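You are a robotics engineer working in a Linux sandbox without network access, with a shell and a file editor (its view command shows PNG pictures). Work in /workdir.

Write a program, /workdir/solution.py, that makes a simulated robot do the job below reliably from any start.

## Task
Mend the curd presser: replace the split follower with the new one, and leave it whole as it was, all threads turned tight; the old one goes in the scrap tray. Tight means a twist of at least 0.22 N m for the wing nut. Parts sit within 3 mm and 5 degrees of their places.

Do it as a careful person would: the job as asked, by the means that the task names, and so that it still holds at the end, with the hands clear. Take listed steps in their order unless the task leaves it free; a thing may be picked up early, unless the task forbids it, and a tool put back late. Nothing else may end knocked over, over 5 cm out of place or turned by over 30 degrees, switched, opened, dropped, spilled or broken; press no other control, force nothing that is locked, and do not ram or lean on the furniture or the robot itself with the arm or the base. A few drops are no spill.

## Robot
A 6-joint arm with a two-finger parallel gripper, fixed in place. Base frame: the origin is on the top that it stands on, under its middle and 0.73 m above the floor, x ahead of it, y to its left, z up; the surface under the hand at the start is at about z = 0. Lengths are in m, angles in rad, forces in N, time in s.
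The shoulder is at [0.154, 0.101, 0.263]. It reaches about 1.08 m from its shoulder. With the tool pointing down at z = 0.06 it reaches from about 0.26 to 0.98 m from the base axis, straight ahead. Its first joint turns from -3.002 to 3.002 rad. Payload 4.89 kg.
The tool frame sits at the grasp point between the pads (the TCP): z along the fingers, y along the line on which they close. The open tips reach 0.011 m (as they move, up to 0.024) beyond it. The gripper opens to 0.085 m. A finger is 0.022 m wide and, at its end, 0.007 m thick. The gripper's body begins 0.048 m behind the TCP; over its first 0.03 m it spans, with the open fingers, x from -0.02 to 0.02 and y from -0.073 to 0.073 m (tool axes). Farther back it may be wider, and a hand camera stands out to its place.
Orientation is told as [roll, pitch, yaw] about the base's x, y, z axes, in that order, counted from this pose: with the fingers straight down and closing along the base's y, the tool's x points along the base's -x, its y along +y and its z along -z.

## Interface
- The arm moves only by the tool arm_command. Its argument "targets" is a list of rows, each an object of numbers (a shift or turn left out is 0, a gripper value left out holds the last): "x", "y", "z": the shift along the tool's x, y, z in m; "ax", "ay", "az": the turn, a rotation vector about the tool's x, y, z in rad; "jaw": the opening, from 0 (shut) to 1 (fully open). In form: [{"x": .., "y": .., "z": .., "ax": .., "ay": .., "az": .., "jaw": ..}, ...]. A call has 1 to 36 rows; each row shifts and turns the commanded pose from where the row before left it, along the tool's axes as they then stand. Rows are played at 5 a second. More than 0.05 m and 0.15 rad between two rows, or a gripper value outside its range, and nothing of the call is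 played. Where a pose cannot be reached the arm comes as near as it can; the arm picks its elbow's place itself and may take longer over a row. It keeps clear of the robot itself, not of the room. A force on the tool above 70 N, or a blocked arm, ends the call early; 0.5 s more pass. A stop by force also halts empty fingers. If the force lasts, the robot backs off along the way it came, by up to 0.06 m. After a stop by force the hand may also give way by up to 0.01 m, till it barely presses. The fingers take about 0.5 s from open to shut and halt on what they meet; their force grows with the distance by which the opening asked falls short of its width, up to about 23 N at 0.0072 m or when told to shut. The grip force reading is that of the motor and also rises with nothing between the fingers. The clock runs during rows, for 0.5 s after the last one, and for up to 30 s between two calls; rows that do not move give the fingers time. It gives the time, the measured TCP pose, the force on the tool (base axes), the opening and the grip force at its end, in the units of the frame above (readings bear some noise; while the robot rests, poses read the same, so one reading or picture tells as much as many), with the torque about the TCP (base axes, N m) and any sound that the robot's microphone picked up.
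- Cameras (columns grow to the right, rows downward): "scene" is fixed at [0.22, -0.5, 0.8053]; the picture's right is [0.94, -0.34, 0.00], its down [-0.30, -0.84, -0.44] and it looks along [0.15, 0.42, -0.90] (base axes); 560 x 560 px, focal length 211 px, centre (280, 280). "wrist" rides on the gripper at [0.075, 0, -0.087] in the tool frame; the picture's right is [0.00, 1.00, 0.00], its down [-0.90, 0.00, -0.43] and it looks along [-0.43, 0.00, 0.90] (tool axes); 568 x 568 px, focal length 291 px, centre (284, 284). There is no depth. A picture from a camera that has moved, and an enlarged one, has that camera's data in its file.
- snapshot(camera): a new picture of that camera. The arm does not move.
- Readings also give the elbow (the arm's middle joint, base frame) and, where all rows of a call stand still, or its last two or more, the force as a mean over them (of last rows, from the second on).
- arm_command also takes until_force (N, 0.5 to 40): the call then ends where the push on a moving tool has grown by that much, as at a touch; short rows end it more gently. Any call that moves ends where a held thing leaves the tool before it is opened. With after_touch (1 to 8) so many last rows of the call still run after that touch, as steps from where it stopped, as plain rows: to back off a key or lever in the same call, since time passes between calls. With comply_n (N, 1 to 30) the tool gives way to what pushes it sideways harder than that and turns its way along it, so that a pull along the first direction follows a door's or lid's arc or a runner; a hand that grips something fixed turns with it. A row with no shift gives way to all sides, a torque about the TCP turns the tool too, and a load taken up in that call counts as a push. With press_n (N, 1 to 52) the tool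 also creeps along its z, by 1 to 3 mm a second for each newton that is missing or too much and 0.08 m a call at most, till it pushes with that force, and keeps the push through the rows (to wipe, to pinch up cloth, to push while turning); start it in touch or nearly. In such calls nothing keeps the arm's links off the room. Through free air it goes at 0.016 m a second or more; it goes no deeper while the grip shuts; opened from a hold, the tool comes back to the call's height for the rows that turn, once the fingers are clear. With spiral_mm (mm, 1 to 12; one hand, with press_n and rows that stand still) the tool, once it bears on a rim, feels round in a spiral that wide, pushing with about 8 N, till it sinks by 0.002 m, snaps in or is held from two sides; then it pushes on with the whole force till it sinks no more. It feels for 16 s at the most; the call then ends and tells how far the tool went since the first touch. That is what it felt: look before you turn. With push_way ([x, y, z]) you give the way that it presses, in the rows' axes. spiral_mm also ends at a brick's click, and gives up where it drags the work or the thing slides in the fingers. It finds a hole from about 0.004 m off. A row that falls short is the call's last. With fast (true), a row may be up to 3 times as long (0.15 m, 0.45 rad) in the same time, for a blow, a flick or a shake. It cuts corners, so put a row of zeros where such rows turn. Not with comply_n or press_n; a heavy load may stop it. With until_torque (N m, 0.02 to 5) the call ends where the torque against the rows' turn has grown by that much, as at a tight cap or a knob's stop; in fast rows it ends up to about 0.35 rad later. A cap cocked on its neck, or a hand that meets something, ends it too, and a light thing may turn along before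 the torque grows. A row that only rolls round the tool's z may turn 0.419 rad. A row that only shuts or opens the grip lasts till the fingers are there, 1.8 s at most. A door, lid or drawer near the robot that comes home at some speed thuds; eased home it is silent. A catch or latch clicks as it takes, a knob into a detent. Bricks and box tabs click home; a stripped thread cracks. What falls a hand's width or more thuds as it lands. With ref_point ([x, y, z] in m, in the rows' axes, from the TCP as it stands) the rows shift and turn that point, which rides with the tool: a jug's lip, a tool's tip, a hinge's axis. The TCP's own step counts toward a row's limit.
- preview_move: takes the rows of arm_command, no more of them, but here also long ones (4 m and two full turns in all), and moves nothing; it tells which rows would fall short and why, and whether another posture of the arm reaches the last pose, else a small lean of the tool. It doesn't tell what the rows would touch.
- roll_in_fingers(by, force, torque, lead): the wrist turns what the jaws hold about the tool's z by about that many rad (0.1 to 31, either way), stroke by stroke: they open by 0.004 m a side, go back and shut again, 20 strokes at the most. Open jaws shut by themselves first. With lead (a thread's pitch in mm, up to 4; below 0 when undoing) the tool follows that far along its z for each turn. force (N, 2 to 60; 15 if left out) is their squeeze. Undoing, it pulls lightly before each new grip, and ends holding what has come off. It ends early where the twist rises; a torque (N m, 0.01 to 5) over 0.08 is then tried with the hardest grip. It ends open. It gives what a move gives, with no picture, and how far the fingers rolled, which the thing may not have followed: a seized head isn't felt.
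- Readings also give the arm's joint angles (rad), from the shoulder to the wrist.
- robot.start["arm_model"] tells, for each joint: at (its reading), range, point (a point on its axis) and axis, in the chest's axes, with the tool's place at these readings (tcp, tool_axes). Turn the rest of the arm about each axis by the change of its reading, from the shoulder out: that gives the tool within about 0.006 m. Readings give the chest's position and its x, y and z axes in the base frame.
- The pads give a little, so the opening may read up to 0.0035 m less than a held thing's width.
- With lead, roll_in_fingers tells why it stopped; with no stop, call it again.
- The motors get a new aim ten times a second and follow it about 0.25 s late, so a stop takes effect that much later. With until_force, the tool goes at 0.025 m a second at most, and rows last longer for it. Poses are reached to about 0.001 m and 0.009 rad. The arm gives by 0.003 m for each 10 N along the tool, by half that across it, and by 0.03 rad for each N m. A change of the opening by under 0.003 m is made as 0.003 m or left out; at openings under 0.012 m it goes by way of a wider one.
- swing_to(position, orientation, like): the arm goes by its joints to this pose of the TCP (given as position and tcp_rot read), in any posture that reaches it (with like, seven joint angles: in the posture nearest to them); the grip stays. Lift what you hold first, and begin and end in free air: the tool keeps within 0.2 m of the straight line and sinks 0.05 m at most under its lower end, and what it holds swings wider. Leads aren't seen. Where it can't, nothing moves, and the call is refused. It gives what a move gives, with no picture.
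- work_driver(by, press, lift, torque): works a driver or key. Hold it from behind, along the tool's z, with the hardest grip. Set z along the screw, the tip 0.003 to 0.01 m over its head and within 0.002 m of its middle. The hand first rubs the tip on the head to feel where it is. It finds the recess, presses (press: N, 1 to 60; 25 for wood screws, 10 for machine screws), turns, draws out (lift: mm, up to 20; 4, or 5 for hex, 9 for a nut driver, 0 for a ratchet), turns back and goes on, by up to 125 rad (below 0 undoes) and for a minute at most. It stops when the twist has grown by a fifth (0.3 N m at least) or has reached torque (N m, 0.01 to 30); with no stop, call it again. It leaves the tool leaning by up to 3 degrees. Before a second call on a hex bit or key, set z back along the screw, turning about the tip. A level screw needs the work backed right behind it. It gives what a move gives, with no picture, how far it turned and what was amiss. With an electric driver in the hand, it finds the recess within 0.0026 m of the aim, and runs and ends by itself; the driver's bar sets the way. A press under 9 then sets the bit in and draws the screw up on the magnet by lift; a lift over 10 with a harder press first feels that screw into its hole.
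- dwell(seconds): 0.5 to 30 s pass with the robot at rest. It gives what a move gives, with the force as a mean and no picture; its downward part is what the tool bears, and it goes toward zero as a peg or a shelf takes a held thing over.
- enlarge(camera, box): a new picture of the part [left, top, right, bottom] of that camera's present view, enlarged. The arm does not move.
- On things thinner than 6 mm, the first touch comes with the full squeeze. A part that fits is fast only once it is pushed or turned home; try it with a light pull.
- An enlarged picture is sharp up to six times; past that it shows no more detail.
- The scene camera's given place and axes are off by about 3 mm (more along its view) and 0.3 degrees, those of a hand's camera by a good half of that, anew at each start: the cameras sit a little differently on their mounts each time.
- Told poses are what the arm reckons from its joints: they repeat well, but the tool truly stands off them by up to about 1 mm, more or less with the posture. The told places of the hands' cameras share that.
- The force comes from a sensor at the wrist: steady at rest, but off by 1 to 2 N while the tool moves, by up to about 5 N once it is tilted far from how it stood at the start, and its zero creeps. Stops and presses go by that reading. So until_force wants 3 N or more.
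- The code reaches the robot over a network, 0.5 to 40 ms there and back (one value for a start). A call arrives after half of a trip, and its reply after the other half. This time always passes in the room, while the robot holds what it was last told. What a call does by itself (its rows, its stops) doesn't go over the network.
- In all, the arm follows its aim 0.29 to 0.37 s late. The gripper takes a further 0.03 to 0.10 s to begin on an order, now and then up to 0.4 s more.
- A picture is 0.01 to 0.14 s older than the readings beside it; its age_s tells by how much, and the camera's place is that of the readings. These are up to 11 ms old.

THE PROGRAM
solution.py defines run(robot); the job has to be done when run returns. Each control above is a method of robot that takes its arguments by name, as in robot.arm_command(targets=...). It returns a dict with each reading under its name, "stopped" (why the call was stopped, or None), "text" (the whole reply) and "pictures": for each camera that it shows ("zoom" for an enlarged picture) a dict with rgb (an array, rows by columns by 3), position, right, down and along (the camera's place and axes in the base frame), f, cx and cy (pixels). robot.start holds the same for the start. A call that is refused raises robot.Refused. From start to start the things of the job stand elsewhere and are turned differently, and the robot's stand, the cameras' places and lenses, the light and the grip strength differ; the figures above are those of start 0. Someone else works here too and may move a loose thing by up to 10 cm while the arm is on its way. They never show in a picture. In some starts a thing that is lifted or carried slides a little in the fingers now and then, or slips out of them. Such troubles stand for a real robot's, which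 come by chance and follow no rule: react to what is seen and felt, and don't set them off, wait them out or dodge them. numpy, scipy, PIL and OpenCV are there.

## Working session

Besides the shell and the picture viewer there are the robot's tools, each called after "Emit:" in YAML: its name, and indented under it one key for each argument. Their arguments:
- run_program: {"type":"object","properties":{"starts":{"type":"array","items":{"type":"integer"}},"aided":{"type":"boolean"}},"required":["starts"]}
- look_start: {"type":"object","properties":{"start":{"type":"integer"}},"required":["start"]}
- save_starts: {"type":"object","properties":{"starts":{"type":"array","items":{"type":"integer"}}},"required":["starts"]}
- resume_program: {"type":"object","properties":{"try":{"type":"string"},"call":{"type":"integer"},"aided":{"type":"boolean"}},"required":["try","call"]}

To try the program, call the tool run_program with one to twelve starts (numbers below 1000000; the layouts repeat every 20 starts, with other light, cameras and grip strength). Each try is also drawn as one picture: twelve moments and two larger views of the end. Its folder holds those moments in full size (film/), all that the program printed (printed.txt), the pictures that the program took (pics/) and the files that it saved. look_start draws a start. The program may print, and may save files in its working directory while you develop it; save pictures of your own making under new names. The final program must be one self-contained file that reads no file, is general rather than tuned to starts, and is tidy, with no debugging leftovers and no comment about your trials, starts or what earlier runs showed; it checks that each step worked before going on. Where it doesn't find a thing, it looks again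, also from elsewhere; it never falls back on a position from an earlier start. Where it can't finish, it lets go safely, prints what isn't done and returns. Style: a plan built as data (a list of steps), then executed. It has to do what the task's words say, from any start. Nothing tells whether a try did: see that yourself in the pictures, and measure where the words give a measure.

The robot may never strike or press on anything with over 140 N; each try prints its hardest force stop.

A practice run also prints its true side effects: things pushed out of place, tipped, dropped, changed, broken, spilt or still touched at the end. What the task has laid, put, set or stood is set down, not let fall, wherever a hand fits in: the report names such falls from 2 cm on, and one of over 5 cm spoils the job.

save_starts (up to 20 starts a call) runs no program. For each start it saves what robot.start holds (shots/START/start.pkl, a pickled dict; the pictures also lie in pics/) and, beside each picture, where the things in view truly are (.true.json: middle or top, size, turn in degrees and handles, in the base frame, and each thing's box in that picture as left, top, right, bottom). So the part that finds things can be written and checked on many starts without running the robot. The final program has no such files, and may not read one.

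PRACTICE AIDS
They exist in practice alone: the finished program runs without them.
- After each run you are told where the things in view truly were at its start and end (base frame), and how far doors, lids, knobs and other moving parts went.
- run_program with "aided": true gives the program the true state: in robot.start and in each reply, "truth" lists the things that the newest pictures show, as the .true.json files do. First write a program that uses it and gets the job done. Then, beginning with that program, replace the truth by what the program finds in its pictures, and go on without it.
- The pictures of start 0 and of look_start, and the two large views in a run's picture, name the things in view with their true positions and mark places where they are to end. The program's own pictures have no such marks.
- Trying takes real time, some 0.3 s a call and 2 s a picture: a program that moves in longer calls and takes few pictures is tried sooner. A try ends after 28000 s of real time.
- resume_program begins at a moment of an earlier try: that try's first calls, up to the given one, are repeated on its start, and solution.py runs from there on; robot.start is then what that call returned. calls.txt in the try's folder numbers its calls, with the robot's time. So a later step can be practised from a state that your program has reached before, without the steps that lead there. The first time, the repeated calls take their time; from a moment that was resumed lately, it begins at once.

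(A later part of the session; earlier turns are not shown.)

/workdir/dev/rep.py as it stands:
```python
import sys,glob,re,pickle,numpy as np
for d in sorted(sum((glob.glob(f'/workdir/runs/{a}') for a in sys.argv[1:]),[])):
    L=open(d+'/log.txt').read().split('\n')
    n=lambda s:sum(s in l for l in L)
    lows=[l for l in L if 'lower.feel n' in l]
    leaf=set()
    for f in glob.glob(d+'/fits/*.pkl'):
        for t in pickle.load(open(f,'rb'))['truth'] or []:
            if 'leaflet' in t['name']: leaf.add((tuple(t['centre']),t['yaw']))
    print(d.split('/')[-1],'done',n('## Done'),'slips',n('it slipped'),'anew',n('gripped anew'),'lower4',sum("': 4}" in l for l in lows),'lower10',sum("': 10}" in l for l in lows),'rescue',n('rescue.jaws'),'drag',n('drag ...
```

Emit:
run_program:
  starts: [300,301,302,303,304,306,308,309,326,332,334,338]
  aided: true

```text
start 300: the program ran to its end; ended at 953 s after 847 calls; force stops 0; side effects: none; picture: runs/043_start300/film.png
truly, at the start (base frame, m): curd mould middle [0.3, -0.42, 0.062], turned -90.0 degrees; new follower middle [0.135, -0.546, 0.033], turned -158.0 degrees; cross bar middle [0.3, -0.42, 0.147], turned -90.0 degrees; wing nut middle [0.3, -0.335, 0.166], turned -90.0 degrees; wing nut middle [0.3, -0.505, 0.166], turned -90.0 degrees; split follower middle [0.3, -0.42, 0.105], turned -90.0 degrees; scrap top [0.405, -0.15, 0.004], turned -90.0 degrees
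truly, at the end (base frame, m): curd mould middle [0.3, -0.42, 0.061], turned -90.0 degrees; new follower middle [0.3, -0.42, 0.105], turned -130.0 degrees; cross bar middle [0.3, -0.42, 0.147], turned -90.0 degrees; wing nut middle [0.3, -0.335, 0.166], turned 52.0 degrees; wing nut middle [0.3, -0.505, 0.166], turned -128.0 degrees; leaflet middle [0.507, -0.759, 0.133], turned -91.0 degrees
[903s]   it holds 0.54 N m
[934s]   it holds 0.58 N m
end at 952.7 calls 847

start 301: the program ran to its end; ended at 961 s after 1293 calls; force stops 0; side effects: none; picture: runs/043_start301/film.png
truly, at the start (base frame, m): curd mould middle [0.25, -0.47, 0.062], turned -90.0 degrees; new follower middle [0.121, -0.676, 0.033], turned 158.0 degrees; cross bar middle [0.25, -0.47, 0.147], turned -90.0 degrees; wing nut middle [0.25, -0.385, 0.166], turned -90.0 degrees; wing nut middle [0.25, -0.555, 0.166], turned -90.0 degrees; split follower middle [0.25, -0.47, 0.105], turned -90.0 degrees; scrap top [0.355, -0.2, 0.004], turned -90.0 degrees; scrap tray middle [0.355, -0.2, 0.015], turned -90.0 degrees
truly, at the end (base frame, m): curd mould middle [0.25, -0.47, 0.061], turned -90.0 degrees; new follower middle [0.25, -0.47, 0.105], turned 165.0 degrees; cross bar middle [0.251, -0.471, 0.147], turned -90.0 degrees; wing nut middle [0.25, -0.385, 0.166], turned -120.0 degrees; wing nut middle [0.25, -0.555, 0.166], turned -129.0 degrees; split follower middle [0.356, -0.2, 0.037], turned -90.0 degrees; scrap top [0.355, -0.2, 0.004], turned -90.0 degrees; leaflet middle [0.496, -0.774, 0.133], turned -99.0 degrees
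[406s]   it slipped from the fingers
[915s]   it holds 0.53 N m
[944s]   it holds 0.58 N m
end at 961.2 calls 1293

start 302: the program ran to its end; ended at 824 s after 2233 calls; force stops 0; side effects: none; picture: runs/043_start302/film.png
truly, at the start (base frame, m): curd mould middle [0.2, -0.57, 0.062], turned -90.0 degrees; new follower middle [0.178, -0.83, 0.033], turned 125.0 degrees; cross bar middle [0.2, -0.57, 0.147], turned -90.0 degrees; wing nut middle [0.2, -0.485, 0.166], turned -90.0 degrees; wing nut middle [0.2, -0.655, 0.166], turned -90.0 degrees; split follower middle [0.2, -0.57, 0.105], turned -90.0 degrees; scrap top [0.305, -0.3, 0.004], turned -90.0 degrees
truly, at the end (base frame, m): curd mould middle [0.2, -0.57, 0.062], turned -90.0 degrees; new follower middle [0.2, -0.57, 0.105], turned 126.0 degrees; cross bar middle [0.2, -0.569, 0.147], turned -90.0 degrees; wing nut middle [0.03, -0.73, 0.011], turned 90.0 degrees; wing nut middle [-0.092, -0.782, 0.009], turned 172.0 degrees; split follower middle [0.307, -0.3, 0.037], turned -90.0 degrees; scrap top [0.305, -0.3, 0.004], turned -90.0 degrees
[179s]   it slipped from the fingers
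[624s]   it slipped from the fingers
[824s] Could not put the far nut on its stud: the arm was stopped on its way.
[824s] Not done: put the far nut on its stud; screw the far nut down; put the near nut on its stud; screw the near nut down; tighten the near nut; tighten the far nut; check the presser; lift the hand clear.
end at 823.8 calls 2233

start 303: the program ran to its end; ended at 971 s after 963 calls; force stops 0; side effects: none; picture: runs/043_start303/film.png
truly, at the start (base frame, m): curd mould middle [0.25, -0.42, 0.062], turned -90.0 degrees; new follower middle [0.23, -0.65, 0.033], turned 169.0 degrees; cross bar middle [0.25, -0.42, 0.147], turned -90.0 degrees; wing nut middle [0.25, -0.335, 0.166], turned -90.0 degrees; wing nut middle [0.25, -0.505, 0.166], turned -90.0 degrees; split follower middle [0.25, -0.42, 0.105], turned -90.0 degrees; scrap top [0.355, -0.15, 0.004], turned -90.0 degrees
truly, at the end (base frame, m): curd mould middle [0.25, -0.42, 0.061], turned -90.0 degrees; new follower middle [0.25, -0.421, 0.105], turned 121.0 degrees; cross bar middle [0.25, -0.42, 0.147], turned -90.0 degrees; wing nut middle [0.25, -0.335, 0.166], turned 53.0 degrees; wing nut middle [0.25, -0.505, 0.166], turned 56.0 degrees; leaflet middle [0.516, -0.596, 0.133], turned -84.0 degrees
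[920s]   it holds 0.63 N m
[952s]   it holds 0.54 N m
end at 971.0 calls 963

start 304: the program ran to its end; ended at 923 s after 763 calls; force stops 0; side effects: none; picture: runs/043_start304/film.png
truly, at the start (base frame, m): curd mould middle [0.3, -0.52, 0.062], turned -90.0 degrees; new follower middle [0.204, -0.75, 0.033], turned 0.0 degrees; cross bar middle [0.3, -0.52, 0.147], turned -90.0 degrees; wing nut middle [0.3, -0.435, 0.166], turned -90.0 degrees; wing nut middle [0.3, -0.605, 0.166], turned -90.0 degrees; split follower middle [0.3, -0.52, 0.105], turned -90.0 degrees; scrap top [0.405, -0.25, 0.004], turned -90.0 degrees
truly, at the end (base frame, m): curd mould middle [0.3, -0.52, 0.061], turned -90.0 degrees; new follower middle [0.301, -0.521, 0.105], turned -23.0 degrees; cross bar middle [0.3, -0.52, 0.147], turned -90.0 degrees; wing nut middle [0.3, -0.435, 0.166], turned -121.0 degrees; wing nut middle [0.3, -0.605, 0.166], turned -127.0 degrees; leaflet middle [0.511, -0.791, 0.133], turned -90.0 degrees
[879s]   it holds 0.50 N m
[906s]   it holds 0.60 N m
end at 923.4 calls 763

start 306: the program ran to its end; ended at 938 s after 711 calls; force stops 0; side effects: none; picture: runs/043_start306/film.png
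truly, at the start (base frame, m): curd mould middle [0.57, 0.2, 0.062], turned 0.0 degrees; new follower middle [0.811, 0.202, 0.033], turned -72.0 degrees; cross bar middle [0.57, 0.2, 0.147], turned 0.0 degrees; wing nut middle [0.485, 0.2, 0.166], turned 0.0 degrees; wing nut middle [0.655, 0.2, 0.166], turned 0.0 degrees; split follower middle [0.57, 0.2, 0.105], turned 0.0 degrees; scrap top [0.3, 0.305, 0.004], turned 0.0 degrees
truly, at the end (base frame, m): curd mould middle [0.57, 0.2, 0.061], turned 0.0 degrees; new follower middle [0.571, 0.201, 0.105], turned -122.0 degrees; cross bar middle [0.569, 0.201, 0.147], turned 0.0 degrees; wing nut middle [0.485, 0.2, 0.166], turned -29.0 degrees; wing nut middle [0.655, 0.2, 0.166], turned -32.0 degrees; split follower middle [0.3, 0.307, 0.037], turned 0.0 degrees; scrap top [0.3, 0.305, 0.004], turned 0.0 degrees; leaflet middle [0.888, 0.467, 0.133], turned 7.0 degrees
[893s]   it holds 0.50 N m
[920s]   it holds 0.53 N m
end at 938.5 calls 711

start 308: the program ran to its end; ended at 927 s after 755 calls; force stops 0; side effects: none; picture: runs/043_start308/film.png
truly, at the start (base frame, m): curd mould middle [0.3, -0.52, 0.062], turned -90.0 degrees; new follower middle [0.296, -0.768, 0.033], turned -22.0 degrees; cross bar middle [0.3, -0.52, 0.147], turned -90.0 degrees; wing nut middle [0.3, -0.435, 0.166], turned -90.0 degrees; wing nut middle [0.3, -0.605, 0.166], turned -90.0 degrees; split follower middle [0.3, -0.52, 0.105], turned -90.0 degrees; scrap top [0.405, -0.25, 0.004], turned -90.0 degrees
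truly, at the end (base frame, m): curd mould middle [0.3, -0.52, 0.061], turned -90.0 degrees; new follower middle [0.301, -0.52, 0.105], turned -52.0 degrees; cross bar middle [0.3, -0.52, 0.147], turned -90.0 degrees; wing nut middle [0.3, -0.435, 0.166], turned -122.0 degrees; wing nut middle [0.3, -0.605, 0.166], turned -124.0 degrees; split follower middle [0.406, -0.25, 0.037], turned -90.0 degrees; scrap top [0.405, -0.25, 0.004], turned -90.0 degrees; leaflet middle [0.54, -0.866, 0.133], turned -73.0 degrees
[884s]   it holds 0.55 N m
[910s]   it holds 0.52 N m
end at 927.4 calls 755

start 309: the program ran to its end; ended at 949 s after 1058 calls; force stops 0; side effects: none; picture: runs/043_start309/film.png
truly, at the start (base frame, m): curd mould middle [0.25, -0.52, 0.062], turned -90.0 degrees; new follower middle [0.167, -0.843, 0.033], turned 116.0 degrees; cross bar middle [0.25, -0.52, 0.147], turned -90.0 degrees; wing nut middle [0.25, -0.435, 0.166], turned -90.0 degrees; wing nut middle [0.25, -0.605, 0.166], turned -90.0 degrees; split follower middle [0.25, -0.52, 0.105], turned -90.0 degrees; scrap top [0.355, -0.25, 0.004], turned -90.0 degrees
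truly, at the end (base frame, m): curd mould middle [0.25, -0.52, 0.061], turned -90.0 degrees; new follower middle [0.25, -0.521, 0.105], turned 117.0 degrees; cross bar middle [0.25, -0.52, 0.147], turned -90.0 degrees; wing nut middle [0.25, -0.435, 0.166], turned 49.0 degrees; wing nut middle [0.25, -0.605, 0.166], turned 57.0 degrees; split follower middle [0.356, -0.249, 0.037], turned -90.0 degrees; leaflet middle [0.554, -0.738, 0.133], turned -90.0 degrees
[895s]   it holds 0.57 N m
[931s]   it holds 0.54 N m
end at 949.1 calls 1058

start 326: the program ran to its end; ended at 914 s after 719 calls; force stops 0; side effects: none; picture: runs/043_start326/film.png
truly, at the start (base frame, m): curd mould middle [0.57, 0.2, 0.062], turned 0.0 degrees; new follower middle [0.811, 0.202, 0.033], turned -72.0 degrees; cross bar middle [0.57, 0.2, 0.147], turned 0.0 degrees; wing nut middle [0.485, 0.2, 0.166], turned 0.0 degrees; wing nut middle [0.655, 0.2, 0.166], turned 0.0 degrees; split follower middle [0.57, 0.2, 0.105], turned 0.0 degrees; scrap top [0.3, 0.305, 0.004], turned 0.0 degrees; scrap tray middle [0.3, 0.305, 0.015], turned 0.0 degrees
truly, at the end (base frame, m): curd mould middle [0.57, 0.2, 0.061], turned 0.0 degrees; new follower middle [0.571, 0.2, 0.105], turned -122.0 degrees; cross bar middle [0.571, 0.2, 0.147], turned 0.0 degrees; wing nut middle [0.485, 0.2, 0.166], turned 146.0 degrees; wing nut middle [0.655, 0.2, 0.166], turned -22.0 degrees; split follower middle [0.3, 0.306, 0.037], turned 0.0 degrees; scrap top [0.3, 0.305, 0.004], turned 0.0 degrees; leaflet middle [0.888, 0.466, 0.133], turned 7.0 degrees
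[869s]   it holds 0.59 N m
[898s]   it holds 0.53 N m
end at 914.4 calls 719

start 332: the program ran to its end; ended at 919 s after 788 calls; force stops 0; side effects: none; picture: runs/043_start332/film.png
truly, at the start (base frame, m): curd mould middle [0.3, -0.52, 0.062], turned -90.0 degrees; new follower middle [0.326, -0.786, 0.033], turned -83.0 degrees; cross bar middle [0.3, -0.52, 0.147], turned -90.0 degrees; wing nut middle [0.3, -0.435, 0.166], turned -90.0 degrees; wing nut middle [0.3, -0.605, 0.166], turned -90.0 degrees; split follower middle [0.3, -0.52, 0.105], turned -90.0 degrees; scrap top [0.405, -0.25, 0.004], turned -90.0 degrees; scrap tray middle [0.405, -0.25, 0.015], turned -90.0 degrees
truly, at the end (base frame, m): curd mould middle [0.3, -0.52, 0.061], turned -90.0 degrees; new follower middle [0.3, -0.52, 0.105], turned -88.0 degrees; cross bar middle [0.3, -0.519, 0.147], turned -90.0 degrees; wing nut middle [0.3, -0.435, 0.166], turned -117.0 degrees; wing nut middle [0.3, -0.605, 0.166], turned -127.0 degrees; leaflet middle [0.548, -0.726, 0.133], turned -85.0 degrees
[469s]   it slipped from the fingers
[874s]   it holds 0.51 N m
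[902s]   it holds 0.55 N m
end at 919.4 calls 788

start 334: the program ran to its end; ended at 944 s after 792 calls; force stops 0; side effects: none; picture: runs/043_start334/film.png
truly, at the start (base frame, m): curd mould middle [0.3, -0.52, 0.062], turned -90.0 degrees; new follower middle [0.258, -0.804, 0.033], turned 82.0 degrees; cross bar middle [0.3, -0.52, 0.147], turned -90.0 degrees; wing nut middle [0.3, -0.435, 0.166], turned -90.0 degrees; wing nut middle [0.3, -0.605, 0.166], turned -90.0 degrees; split follower middle [0.3, -0.52, 0.105], turned -90.0 degrees; scrap top [0.405, -0.25, 0.004], turned -90.0 degrees
truly, at the end (base frame, m): curd mould middle [0.3, -0.52, 0.061], turned -90.0 degrees; new follower middle [0.3, -0.52, 0.105], turned 78.0 degrees; cross bar middle [0.3, -0.521, 0.147], turned -91.0 degrees; wing nut middle [0.3, -0.435, 0.166], turned -120.0 degrees; wing nut middle [0.3, -0.605, 0.166], turned -130.0 degrees; split follower middle [0.406, -0.25, 0.037], turned -90.0 degrees; scrap top [0.405, -0.25, 0.004], turned -90.0 degrees; leaflet middle [0.529, -0.763, 0.133], turned -103.0 degrees
[394s]   it slipped from the fingers
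[896s]   it holds 0.50 N m
[926s]   it holds 0.55 N m
end at 943.8 calls 792

start 338: the program ran to its end; ended at 982 s after 796 calls; force stops 0; side effects: none; picture: runs/043_start338/film.png
truly, at the start (base frame, m): curd mould middle [0.3, -0.52, 0.062], turned -90.0 degrees; new follower middle [0.161, -0.732, 0.033], turned 147.0 degrees; cross bar middle [0.3, -0.52, 0.147], turned -90.0 degrees; wing nut middle [0.3, -0.435, 0.166], turned -90.0 degrees; wing nut middle [0.3, -0.605, 0.166], turned -90.0 degrees; split follower middle [0.3, -0.52, 0.105], turned -90.0 degrees; scrap top [0.405, -0.25, 0.004], turned -90.0 degrees; scrap tray middle [0.405, -0.25, 0.015], turned -90.0 degrees
truly, at the end (base frame, m): curd mould middle [0.3, -0.52, 0.061], turned -90.0 degrees; new follower middle [0.3, -0.52, 0.105], turned 149.0 degrees; cross bar middle [0.3, -0.521, 0.147], turned -91.0 degrees; wing nut middle [0.3, -0.435, 0.166], turned -126.0 degrees; wing nut middle [0.3, -0.605, 0.166], turned 57.0 degrees; split follower middle [0.406, -0.249, 0.037], turned -90.0 degrees; scrap top [0.405, -0.25, 0.004], turned -90.0 degrees; leaflet middle [0.501, -0.89, 0.133], turned -91.0 degrees
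[530s]   it slipped from the fingers
[750s]   it slipped from the fingers
[939s]   it holds 0.51 N m
[965s]   it holds 0.53 N m
end at 982.5 calls 796
```

```bash
cd /workdir/dev && python3 rep.py '043_*'
```

```text
043_start300 done 17 slips 0 anew 0 lower4 8 lower10 0 rescue 0 drag 0 force 0 refused 0 swing 0 leaf 1 []
043_start301 done 17 slips 1 anew 0 lower4 8 lower10 0 rescue 0 drag 0 force 0 refused 0 swing 0 leaf 1 []
043_start302 done 9 slips 2 anew 0 lower4 6 lower10 0 rescue 2 drag 0 force 0 refused 0 swing 0 leaf 1 ['## Could not put the far nut on its stud: the arm was stopped on its way.']
043_start303 done 17 slips 0 anew 0 lower4 8 lower10 0 rescue 0 drag 0 force 0 refused 0 swing 0 leaf 1 []
043_start304 done 17 slips 0 anew 0 lower4 8 lower10 0 rescue 0 drag 0 force 0 refused 0 swing 0 leaf 1 []
043_start306 done 17 slips 0 anew 0 lower4 8 lower10 0 rescue 0 drag 0 force 0 refused 0 swing 0 leaf 1 []
043_start308 done 17 slips 0 anew 0 lower4 8 lower10 0 rescue 0 drag 0 force 0 refused 0 swing 0 leaf 1 []
043_start309 done 17 slips 0 anew 0 lower4 8 lower10 0 rescue 0 drag 0 force 0 refused 0 swing 0 leaf 1 []
043_start326 done 17 slips 0 anew 0 lower4 8 lower10 0 rescue 0 drag 0 force 0 refused 0 swing 0 leaf 1 []
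043_start332 done 17 slips 1 anew 0 lower4 8 lower10 0 rescue 0 drag 0 force 0 refused 0 swing 0 leaf 1 []
043_start334 done 17 slips 1 anew 0 lower4 8 lower10 0 rescue 0 drag 0 force 0 refused 0 swing 0 leaf 1 []
043_start338 done 17 slips 2 anew 0 lower4 9 lower10 0 rescue 0 drag 0 force 0 refused 0 swing 0 leaf 1 []
```

```bash
cd /workdir; tail -n 60 runs/043_start302/log.txt; cat dev/tail.sh; wc -l dev/p*.py
```

```text
2176 preview_move free_place.route.reaches would fall short: row 1, 2 (row 1: joint 3 at its end (1 is at the shoulder); short by 0.135 m and 0.0 rad; another posture of the arm reaches the las
2177 preview_move free_place.route.reaches would fall short: row 1, 2 (row 1: the arm would meet the robot's body; short by 0.321 m and 0.0 rad; no clear posture reaches the last pose from here
2178 preview_move free_place.route.reaches would fall short: row 1, 2 (row 1: the arm would meet the robot's body; short by 0.321 m and 0.0 rad; no clear posture reaches the last pose from here
2179 preview_move free_place.route.reaches would fall short: row 1, 2 (row 1: joint 3 at its end (1 is at the shoulder); short by 0.089 m and 0.0 rad; another posture of the arm reaches the las
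2180 preview_move free_place.route.reaches would fall short: row 1, 2 (row 1: joint 3 at its end (1 is at the shoulder); short by 0.089 m and 0.0 rad; another posture of the arm reaches the las
2181 preview_move free_place.route.reaches would fall short: row 1, 2 (row 1: the arm would meet the robot's body; short by 0.226 m and 0.0 rad; no clear posture reaches the last pose from here
2182 preview_move free_place.route.reaches would fall short: row 1, 2 (row 1: the arm would meet the robot's body; short by 0.226 m and 0.0 rad; no clear posture reaches the last pose from here
2183 preview_move free_place.route.reaches would fall short: row 1, 2 (row 1: the arm would meet the robot's body; short by 0.073 m and 0.0 rad; another posture of the arm reaches the last pose
2184 preview_move free_place.route.reaches would fall short: row 1, 2 (row 1: the arm would meet the robot's body; short by 0.073 m and 0.0 rad; another posture of the arm reaches the last pose
2185 preview_move free_place.route.reaches every row is in reach
2186 preview_move free_place.route.reaches every row is in reach
2187 preview_move free_place.route.reaches every row is in reach
2188 preview_move free_place.route.reaches every row is in reach
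2189 preview_move free_place.route.reaches every row is in reach
2190 preview_move free_place.route.reaches every row is in reach
2191 preview_move free_place.route.reaches every row is in reach
2192 preview_move free_place.route.reaches every row is in reach
2193 preview_move free_place.route.reaches would fall short: row 1, 2 (row 1: the arm would meet the robot's body; short by 0.468 m and 0.0 rad; no clear posture reaches the last pose from here
2194 preview_move free_place.route.reaches would fall short: row 1, 2 (row 1: the arm would meet the robot's body; short by 0.468 m and 0.0 rad; no clear posture reaches the last pose from here
2195 preview_move free_place.route.reaches every row is in reach
2196 preview_move free_place.route.reaches every row is in reach
2197 preview_move free_place.route.reaches every row is in reach
2198 preview_move free_place.route.reaches every row is in reach
2199 preview_move free_place.route.reaches every row is in reach
2200 preview_move free_place.route.reaches every row is in reach
2201 preview_move free_place.route.reaches every row is in reach
2202 preview_move free_place.route.reaches every row is in reach
2203 preview_move serves.route.reaches would fall short: row 1, 2, 3 (row 1: joint 3 at its end (1 is at the shoulder); short by 0.068 m and 0.576 rad; another posture of the arm reaches th
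2204 preview_move serves.route.reaches every row is in reach
2205 preview_move travel.route.reaches every row is in reach
2206 t761.1 descend.travel.move n10 p -76.1 -767.8 258.9 r 5 -789 -2155 j7 0.21 F[-0.2, 1.4, -0.5] Tz0.09 g50.8  
2207 t769.0 rescue.descend.feel n36{'until_force': 8} p -76.1 -768.9 80.5 r 5 -789 -2154 j7 0.21 F[-0.3, 1.8, -0.1] Tz0.14 g50.8  
2208 t770.6 rescue.descend.feel n5{'until_force': 8} p -76.9 -768.8 55.9 r 5 -787 -2153 j7 0.21 F[-0.5, 1.6, -0.7] Tz0.15 g50.8  
2209 t771.5 rescue.settle.move n1 p -76.8 -768.8 55.9 r 4 -787 -2153 j7 0.21 F[-0.6, 1.7, -0.7] Tz0.16 g50.8  
2210 t772.3 rescue.settle.move n1 p -76.8 -768.8 55.9 r 4 -787 -2153 j7 0.21 F[-0.5, 1.7, -0.9] Tz0.16 g50.8  
2211 t773.2 rescue.settle.move n1 p -76.5 -767.8 55.8 r 4 -787 -2153 j7 0.21 F[-0.6, 1.6, -0.9] Tz0.15 g50.8  
2212 t777.1 rescue.straddle.feel n16{'until_force': 6} p -94.2 -794.9 24.1 r 4 -787 -2153 j7 0.20 F[-0.3, 2.0, -0.6] Tz0.14 g50.8  
2213 t777.9 straddle.settle.move n1 p -94.2 -794.8 24.1 r 4 -787 -2153 j7 0.20 F[-0.4, 2.1, -0.7] Tz0.14 g50.8  
2214 t779.6 free.rescue.jaws n1 p -94.2 -794.8 24.2 r 4 -787 -2153 j7 0.20 F[-0.3, 2.0, -0.8] Tz0.15 g42.0  
2215 t780.7 free.rescue.move n2 p -77.0 -767.6 55.5 r 4 -787 -2153 j7 0.21 F[-0.3, 1.3, -1.1] Tz0.11 g42.0  
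2216 t783.2 travel.rise.move n9 p -75.9 -767.4 260.1 r 4 -787 -2153 j7 0.21 F[-0.4, 1.4, -1.0] Tz0.11 g42.0  
2217 preview_move travel.route.reaches every row is in reach
2218 t785.3 set_down.travel.move n29 p -93.6 -773.6 260.6 r -5 -428 -1719 j7 -0.23 F[0.5, 0.8, -1.4] Tz0.0 g42.0  out of reach, approached as far as the arm can: row 7 (row 7: the arm would meet the robot's body; short by 0.003 m and 0.105 rad)
2219 t786.3 travel.move.pause n0 p -93.6 -773.6 260.6 r -5 -428 -1719 j7 -0.23 F[0.5, 1.0, -1.1] Tz0.01 g42.0  
2220 t787.1 visit.rise.move n7 p -93.6 -773.6 260.6 r -5 -428 -1719 j7 -0.23 F[0.1, 1.1, -1.4] Tz0.02 g42.0  out of reach, approached as far as the arm can: row 1 (row 1: the arm would meet the robot's body; short by 0.023 m and 0.0 rad)
2221 t788.2 rise.move.pause n0 p -93.6 -773.6 260.6 r -5 -428 -1719 j7 -0.23 F[0.3, 0.9, -1.2] Tz0.01 g42.0  
2222 t789.0 visit.rise.move n7 p -93.6 -773.6 260.6 r -5 -428 -1719 j7 -0.23 F[0.1, 0.9, -1.0] Tz0.03 g42.0  out of reach, approached as far as the arm can: row 1 (row 1: the arm would meet the robot's body; short by 0.023 m and 0.0 rad)
2223 t790.1 rise.move.pause n0 p -93.6 -773.6 260.6 r -5 -428 -1719 j7 -0.23 F[0.3, 0.7, -1.4] Tz0.01 g42.0  
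2224 t790.9 visit.rise.move n7 p -93.6 -773.6 260.6 r -5 -428 -1719 j7 -0.23 F[0.3, 1.1, -1.1] Tz0.01 g42.0  out of reach, approached as far as the arm can: row 1 (row 1: the arm would meet the robot's body; short by 0.023 m and 0.0 rad)
2225 t792.0 rise.move.pause n0 p -93.6 -773.6 260.6 r -5 -428 -1719 j7 -0.23 F[0.4, 0.8, -1.2] Tz0.01 g42.0  
2226 t799.8 give_up.feel n36{'until_force': 4} p -93.5 -774.2 189.8 r -5 -428 -1719 j7 -0.23 F[0.2, 0.9, -0.9] Tz0.03 g42.0  
2227 t807.7 give_up.feel n36{'until_force': 4} p -93.3 -774.6 118.2 r -5 -428 -1719 j7 -0.23 F[-0.3, 0.9, -1.0] Tz0.04 g42.0  
2228 t815.6 give_up.feel n36{'until_force': 4} p -94.0 -775.0 47.0 r -5 -428 -1719 j7 -0.23 F[0.4, 1.2, -0.7] Tz0.01 g42.0  
2229 t818.6 give_up.feel n18{'until_force': 4} p -94.0 -775.2 28.1 r -5 -428 -1719 j7 -0.23 F[-0.3, 0.6, 0.1] Tz0.03 g42.0 stopped in row 13: the force on the tool changed by as much as was asked; the commanded po 
2230 t819.6 give_up.feel.pause n0 p -94.0 -775.2 28.1 r -5 -428 -1719 j7 -0.23 F[-0.1, 1.1, -0.1] Tz0.03 g42.0  
2231 t820.7 give_up.jaws n1 p -94.0 -775.2 28.0 r -5 -428 -1719 j7 -0.23 F[-0.2, 0.7, -0.6] Tz0.04 g64.5  
2232 t822.8 give_up.rise.move n9 p -95.0 -774.9 260.6 r -5 -428 -1719 j7 -0.23 F[0.4, 0.6, -1.0] Tz-0.02 g64.5  out of reach, approached as far as the arm can: row 7 (row 7: the arm would meet the robot's body; short by 0.026 m and 0.0 rad)
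2233 t823.8 rise.move.pause n0 p -95.0 -775.0 260.2 r -5 -428 -1719 j7 -0.23 F[0.3, 0.6, -1.1] Tz0.0 g64.5  
## Could not put the far nut on its stud: the arm was stopped on its way.
## Not done: put the far nut on its stud; screw the far nut down; put the near nut on its stud; screw the near nut down; tighten the near nut; tighten the far nut; check the presser; lift the hand clear.
#!/bin/bash
# tail.sh RUN_startN [n] : condensed log after the last drop
f=/workdir/runs/$1/log.txt
n=$(grep -n "it slipped" $f | tail -1 | cut -d: -f1)
tail -n +$((n-1)) $f | grep -v "preview_move\|snapshot\|enlarge\|none of" | awk '/rescue.jaws|straddle|drag.feel|FIT.*(approach|find|confirm)\.view_at|limit|##|release|stopped|REFUSED/' | sed 's/the force on the tool changed by as much as was asked; the commanded pos.*/TOUCH/; s/\.view_at\.best_fit//' | cut -c1-190 | head -${2:-30}
  457 dev/p1_vision.py
  196 dev/p2_seek.py
  197 dev/p3_arm.py
  894 dev/p4_job.py
   85 dev/p9_dev.py
 1829 total
```

```bash
cd /workdir; cat dev/p3_arm.py
```

```text
# ---------------------------------------------------------------------------------- the arm

TRAVEL = 0.26            # with the TCP this high, the hand and its load clear the presser
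LOOKOUT = 0.36           # and this high, all else on the bench
TWIST_LIMIT = 2.85       # the last joint is kept within this angle
WRIST = shift(z=0.242)   # where the last two joints' axes cross, in the hand's frame
LEANS = (-0.79, 1.05)    # how far the hand can lean about its y with its fingertips on the bench


class Slipped(Exception):
    """What the fingers held has left them."""


def aloft(pose, height=TRAVEL):
    return at_height(pose, max(height, pose[2, 3]))


class Arm:
    """Moves the hand, whose frame sits at the TCP with z up and x away from the camera."""

    def __init__(self, robot):
        self.robot = robot
        self.loaded = False
        self.read(robot.start)
        self.aim = self.hand
        model = robot.start["arm_model"]
        self.base = np.add(robot.start["chest position"], model["point"][0])[:2]
        self.offset = np.subtract(model["tcp"], model["point"][0]) @ model["axis"][1]
        self.mount = inverse(self.hand) @ told_camera(robot.start["pictures"]["wrist"])

    def read(self, reply):
        self.hand = shift(*reply["position"])
        self.hand[:3, :3] = Rotation.from_euler("xyz", reply["tcp_rot"]).as_matrix()
        self.gap = reply["finger_gap"]
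        self.joints = list(reply["joint angles"])
        self.torque = reply["torque"][2]
        if self.loaded and self.gap < 2 * MM:
            self.loaded = False
            self.aim = self.hand
            raise Slipped()

    def pause(self):
        self.read(self.robot.dwell(seconds=0.5))

    def radius(self, pose):
        return float(np.linalg.norm(pose[:2, 3] - self.base))

    def bearing(self, pose):
        """The first joint's angle with the hand at this pose."""
        x, y = pose[:2, 3] - self.base
        return math.atan2(y, x) - math.asin(self.offset / max(self.radius(pose), 0.2))

    def twist(self, pose):
        """The last joint's angle with the hand at this pose."""
        return wrap(self.joints[-1] + self.bearing(pose) - self.bearing(self.hand)
                    - heading(pose) + heading(self.hand))

    def easy(self, position, yaw=0.0, period=0):
        """The level hand at a position, turned to a like yaw that twists the wrist least."""
        twist = self.twist(level(position, yaw))
        return level(position, yaw + twist - (wrap(twist, period) if period else 0))

    def suits(self, hand):
        """Whether the hand at this pose leaves the joints some way to go."""
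        return abs(self.twist(hand)) < TWIST_LIMIT and 0.32 < self.radius(hand @ WRIST) < 0.84

    def elbows(self, hand):
        """Points along the links that carry the hand at this pose."""
        end = hand @ WRIST
        across = turn(z=self.bearing(end))[:3, 1]
        link = np.cross(across, hand[:3, 2])
        bend = end[:3, 3] - 0.1 * link / np.linalg.norm(link)
        return np.concatenate([np.linspace(end[:3, 3], bend, 3),
                               np.linspace(bend, bend - 0.13 * across, 4)])

    def clears(self, hand, opening, points):
        """Whether the hand at this pose, and its links, keep off the bench and the points."""
        elbows = self.elbows(hand)
        if elbows[:, 2].min() < 0.08 or (cdist(points, elbows) < 0.07).any():
            return False
        return not whole_hand(opening).meets(apply(inverse(hand), points), 2 * MM)

    def rows(self, start, goal, step, angle=0.14):
        """Rows along the straight line, turning the way round that the wrist allows."""
        yaw = (wrap(self.bearing(goal) - self.bearing(start))
               - self.twist(goal) + self.twist(start))
        leans = [Rotation.from_matrix((turn(z=-heading(pose)) @ pose)[:3, :3]).as_rotvec()
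                 for pose in (start, goal)]
        way = goal[:3, 3] - start[:3, 3]
        count = max(1, math.ceil(np.linalg.norm(way) / step),
                    math.ceil((abs(yaw) + np.linalg.norm(leans[1] - leans[0])) / angle))
        poses = [level(start[:3, 3] + part * way, heading(start) + part * yaw)
                 @ turn(*(leans[0] + part * (leans[1] - leans[0])))
                 for part in np.linspace(0, 1, count + 1)]
        return [as_row(inverse(a) @ b) for a, b in zip(poses, poses[1:])]

    def play(self, rows, **options):
        """Plays rows; tells whether they ran to their end."""
        for done in range(0, len(rows), 36):
            batch = rows[done:done + 36]
            reply = self.robot.arm_command(targets=batch, **options)
            self.read(reply)
            if reply["stopped"] or "out of reach" in reply["text"]:
                self.aim = self.hand
                return False
            for row in batch:
                self.aim = self.aim @ from_row(row)
        return True

    def reaches(self, *poses):
        """Whether the arm can go along straight lines through these poses."""
        legs = [leg for leg in zip((self.aim,) + poses, poses) if not np.allclose(*leg)]
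        rows = [row for start, goal in legs for row in self.rows(start, goal, 1.0, 1.0)]
        return not rows or "fall short" not in self.robot.preview_move(targets=rows)["text"]

    def route(self, *poses):
        """Poses that lead over the first of these, if the arm can then go on through them all."""
        start, over = (aloft(pose) for pose in (self.aim, poses[0]))
        routes = ([over], [flat(start), flat(over), over])
        return next((route for route in routes if self.reaches(start, *route, *poses)), [])

    def move(self, goal):
        if not self.play(self.rows(self.aim, goal, 0.025 if self.loaded else 0.04)):
            self.pause()
            raise Trouble("the arm was stopped on its way")

    def rise(self, z):
        if self.aim[2, 3] < z - MM:
            self.move(at_height(self.aim, z))

    def travel(self, goal):
        """Goes to a pose, over the top of things unless it is close by."""
        if apart(self.aim, goal) > 0.025 or abs(self.twist(goal) - self.twist(self.aim)) > 0.5:
            self.rise(TRAVEL)
            route = self.route(aloft(goal))
            for pose in route:
                self.move(pose)
            if not route:
                self.swing(aloft(goal, LOOKOUT))
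        if not np.allclose(self.aim, goal, atol=1e-5):
            self.move(goal)

    def swing(self, goal):
        self.rise(LOOKOUT)
        angles = Rotation.from_matrix(goal[:3, :3]).as_euler("xyz")
        like = [self.bearing(goal)] + self.joints[1:-1] + [self.twist(goal)]
        try:
            reply = self.robot.swing_to(position=goal[:3, 3].tolist(), orientation=angles.tolist(),
                                        like=[float(angle) for angle in like])
        except self.robot.Refused:
            raise Trouble("the arm cannot get there") from None
        self.read(reply)
        self.aim = self.hand if reply["stopped"] else goal
        if reply["stopped"]:
            self.pause()
            raise Trouble("the arm was stopped on its way")

    def settle(self, goal, slack=0.9 * MM):
        """Goes to a pose close by, and trims it while the readings show it off by over `slack`."""
        self.move(goal)
        for _ in range(4):
            off = goal[:3, 3] - self.hand[:3, 3]
            lean = Rotation.from_matrix(self.hand[:3, :3].T @ goal[:3, :3]).as_rotvec()
            askew = np.linalg.norm(lean) > 0.014
            if np.linalg.norm(off * [1, 1, 0.6]) < slack and not askew:
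                break
            self.aim = shift(*-0.6 * off) @ goal @ turn(*-0.7 * askew * lean)
            self.move(goal)

    def feel(self, goal, force, step):
        """Goes to a pose till it meets something; tells whether it did."""
        start = self.aim
        if self.play(self.rows(start, goal, step), until_force=force):
            return False
        self.pause()
        way = goal[:3, 3] - start[:3, 3]
        self.aim = shift(*way * (way @ (self.hand - goal)[:3, 3]) / (way @ way)) @ goal
        return True

    def jaws(self, opening):
        self.loaded = False
        self.play([{"jaw": opening}])


def as_row(motion):
    """A motion along the hand's axes as a row along the tool's."""
    numbers = np.append(motion[:3, 3], Rotation.from_matrix(motion[:3, :3]).as_rotvec())
    return {name: float(sign * number) for (name, sign), number in zip(ROW_AXES.items(), numbers)}


def from_row(row):
    return nudge([sign * row.get(name, 0.0) for name, sign in ROW_AXES.items()])


ROW_AXES = {"x": -1, "y": 1, "z": -1, "ax": -1, "ay": 1, "az": -1}
```

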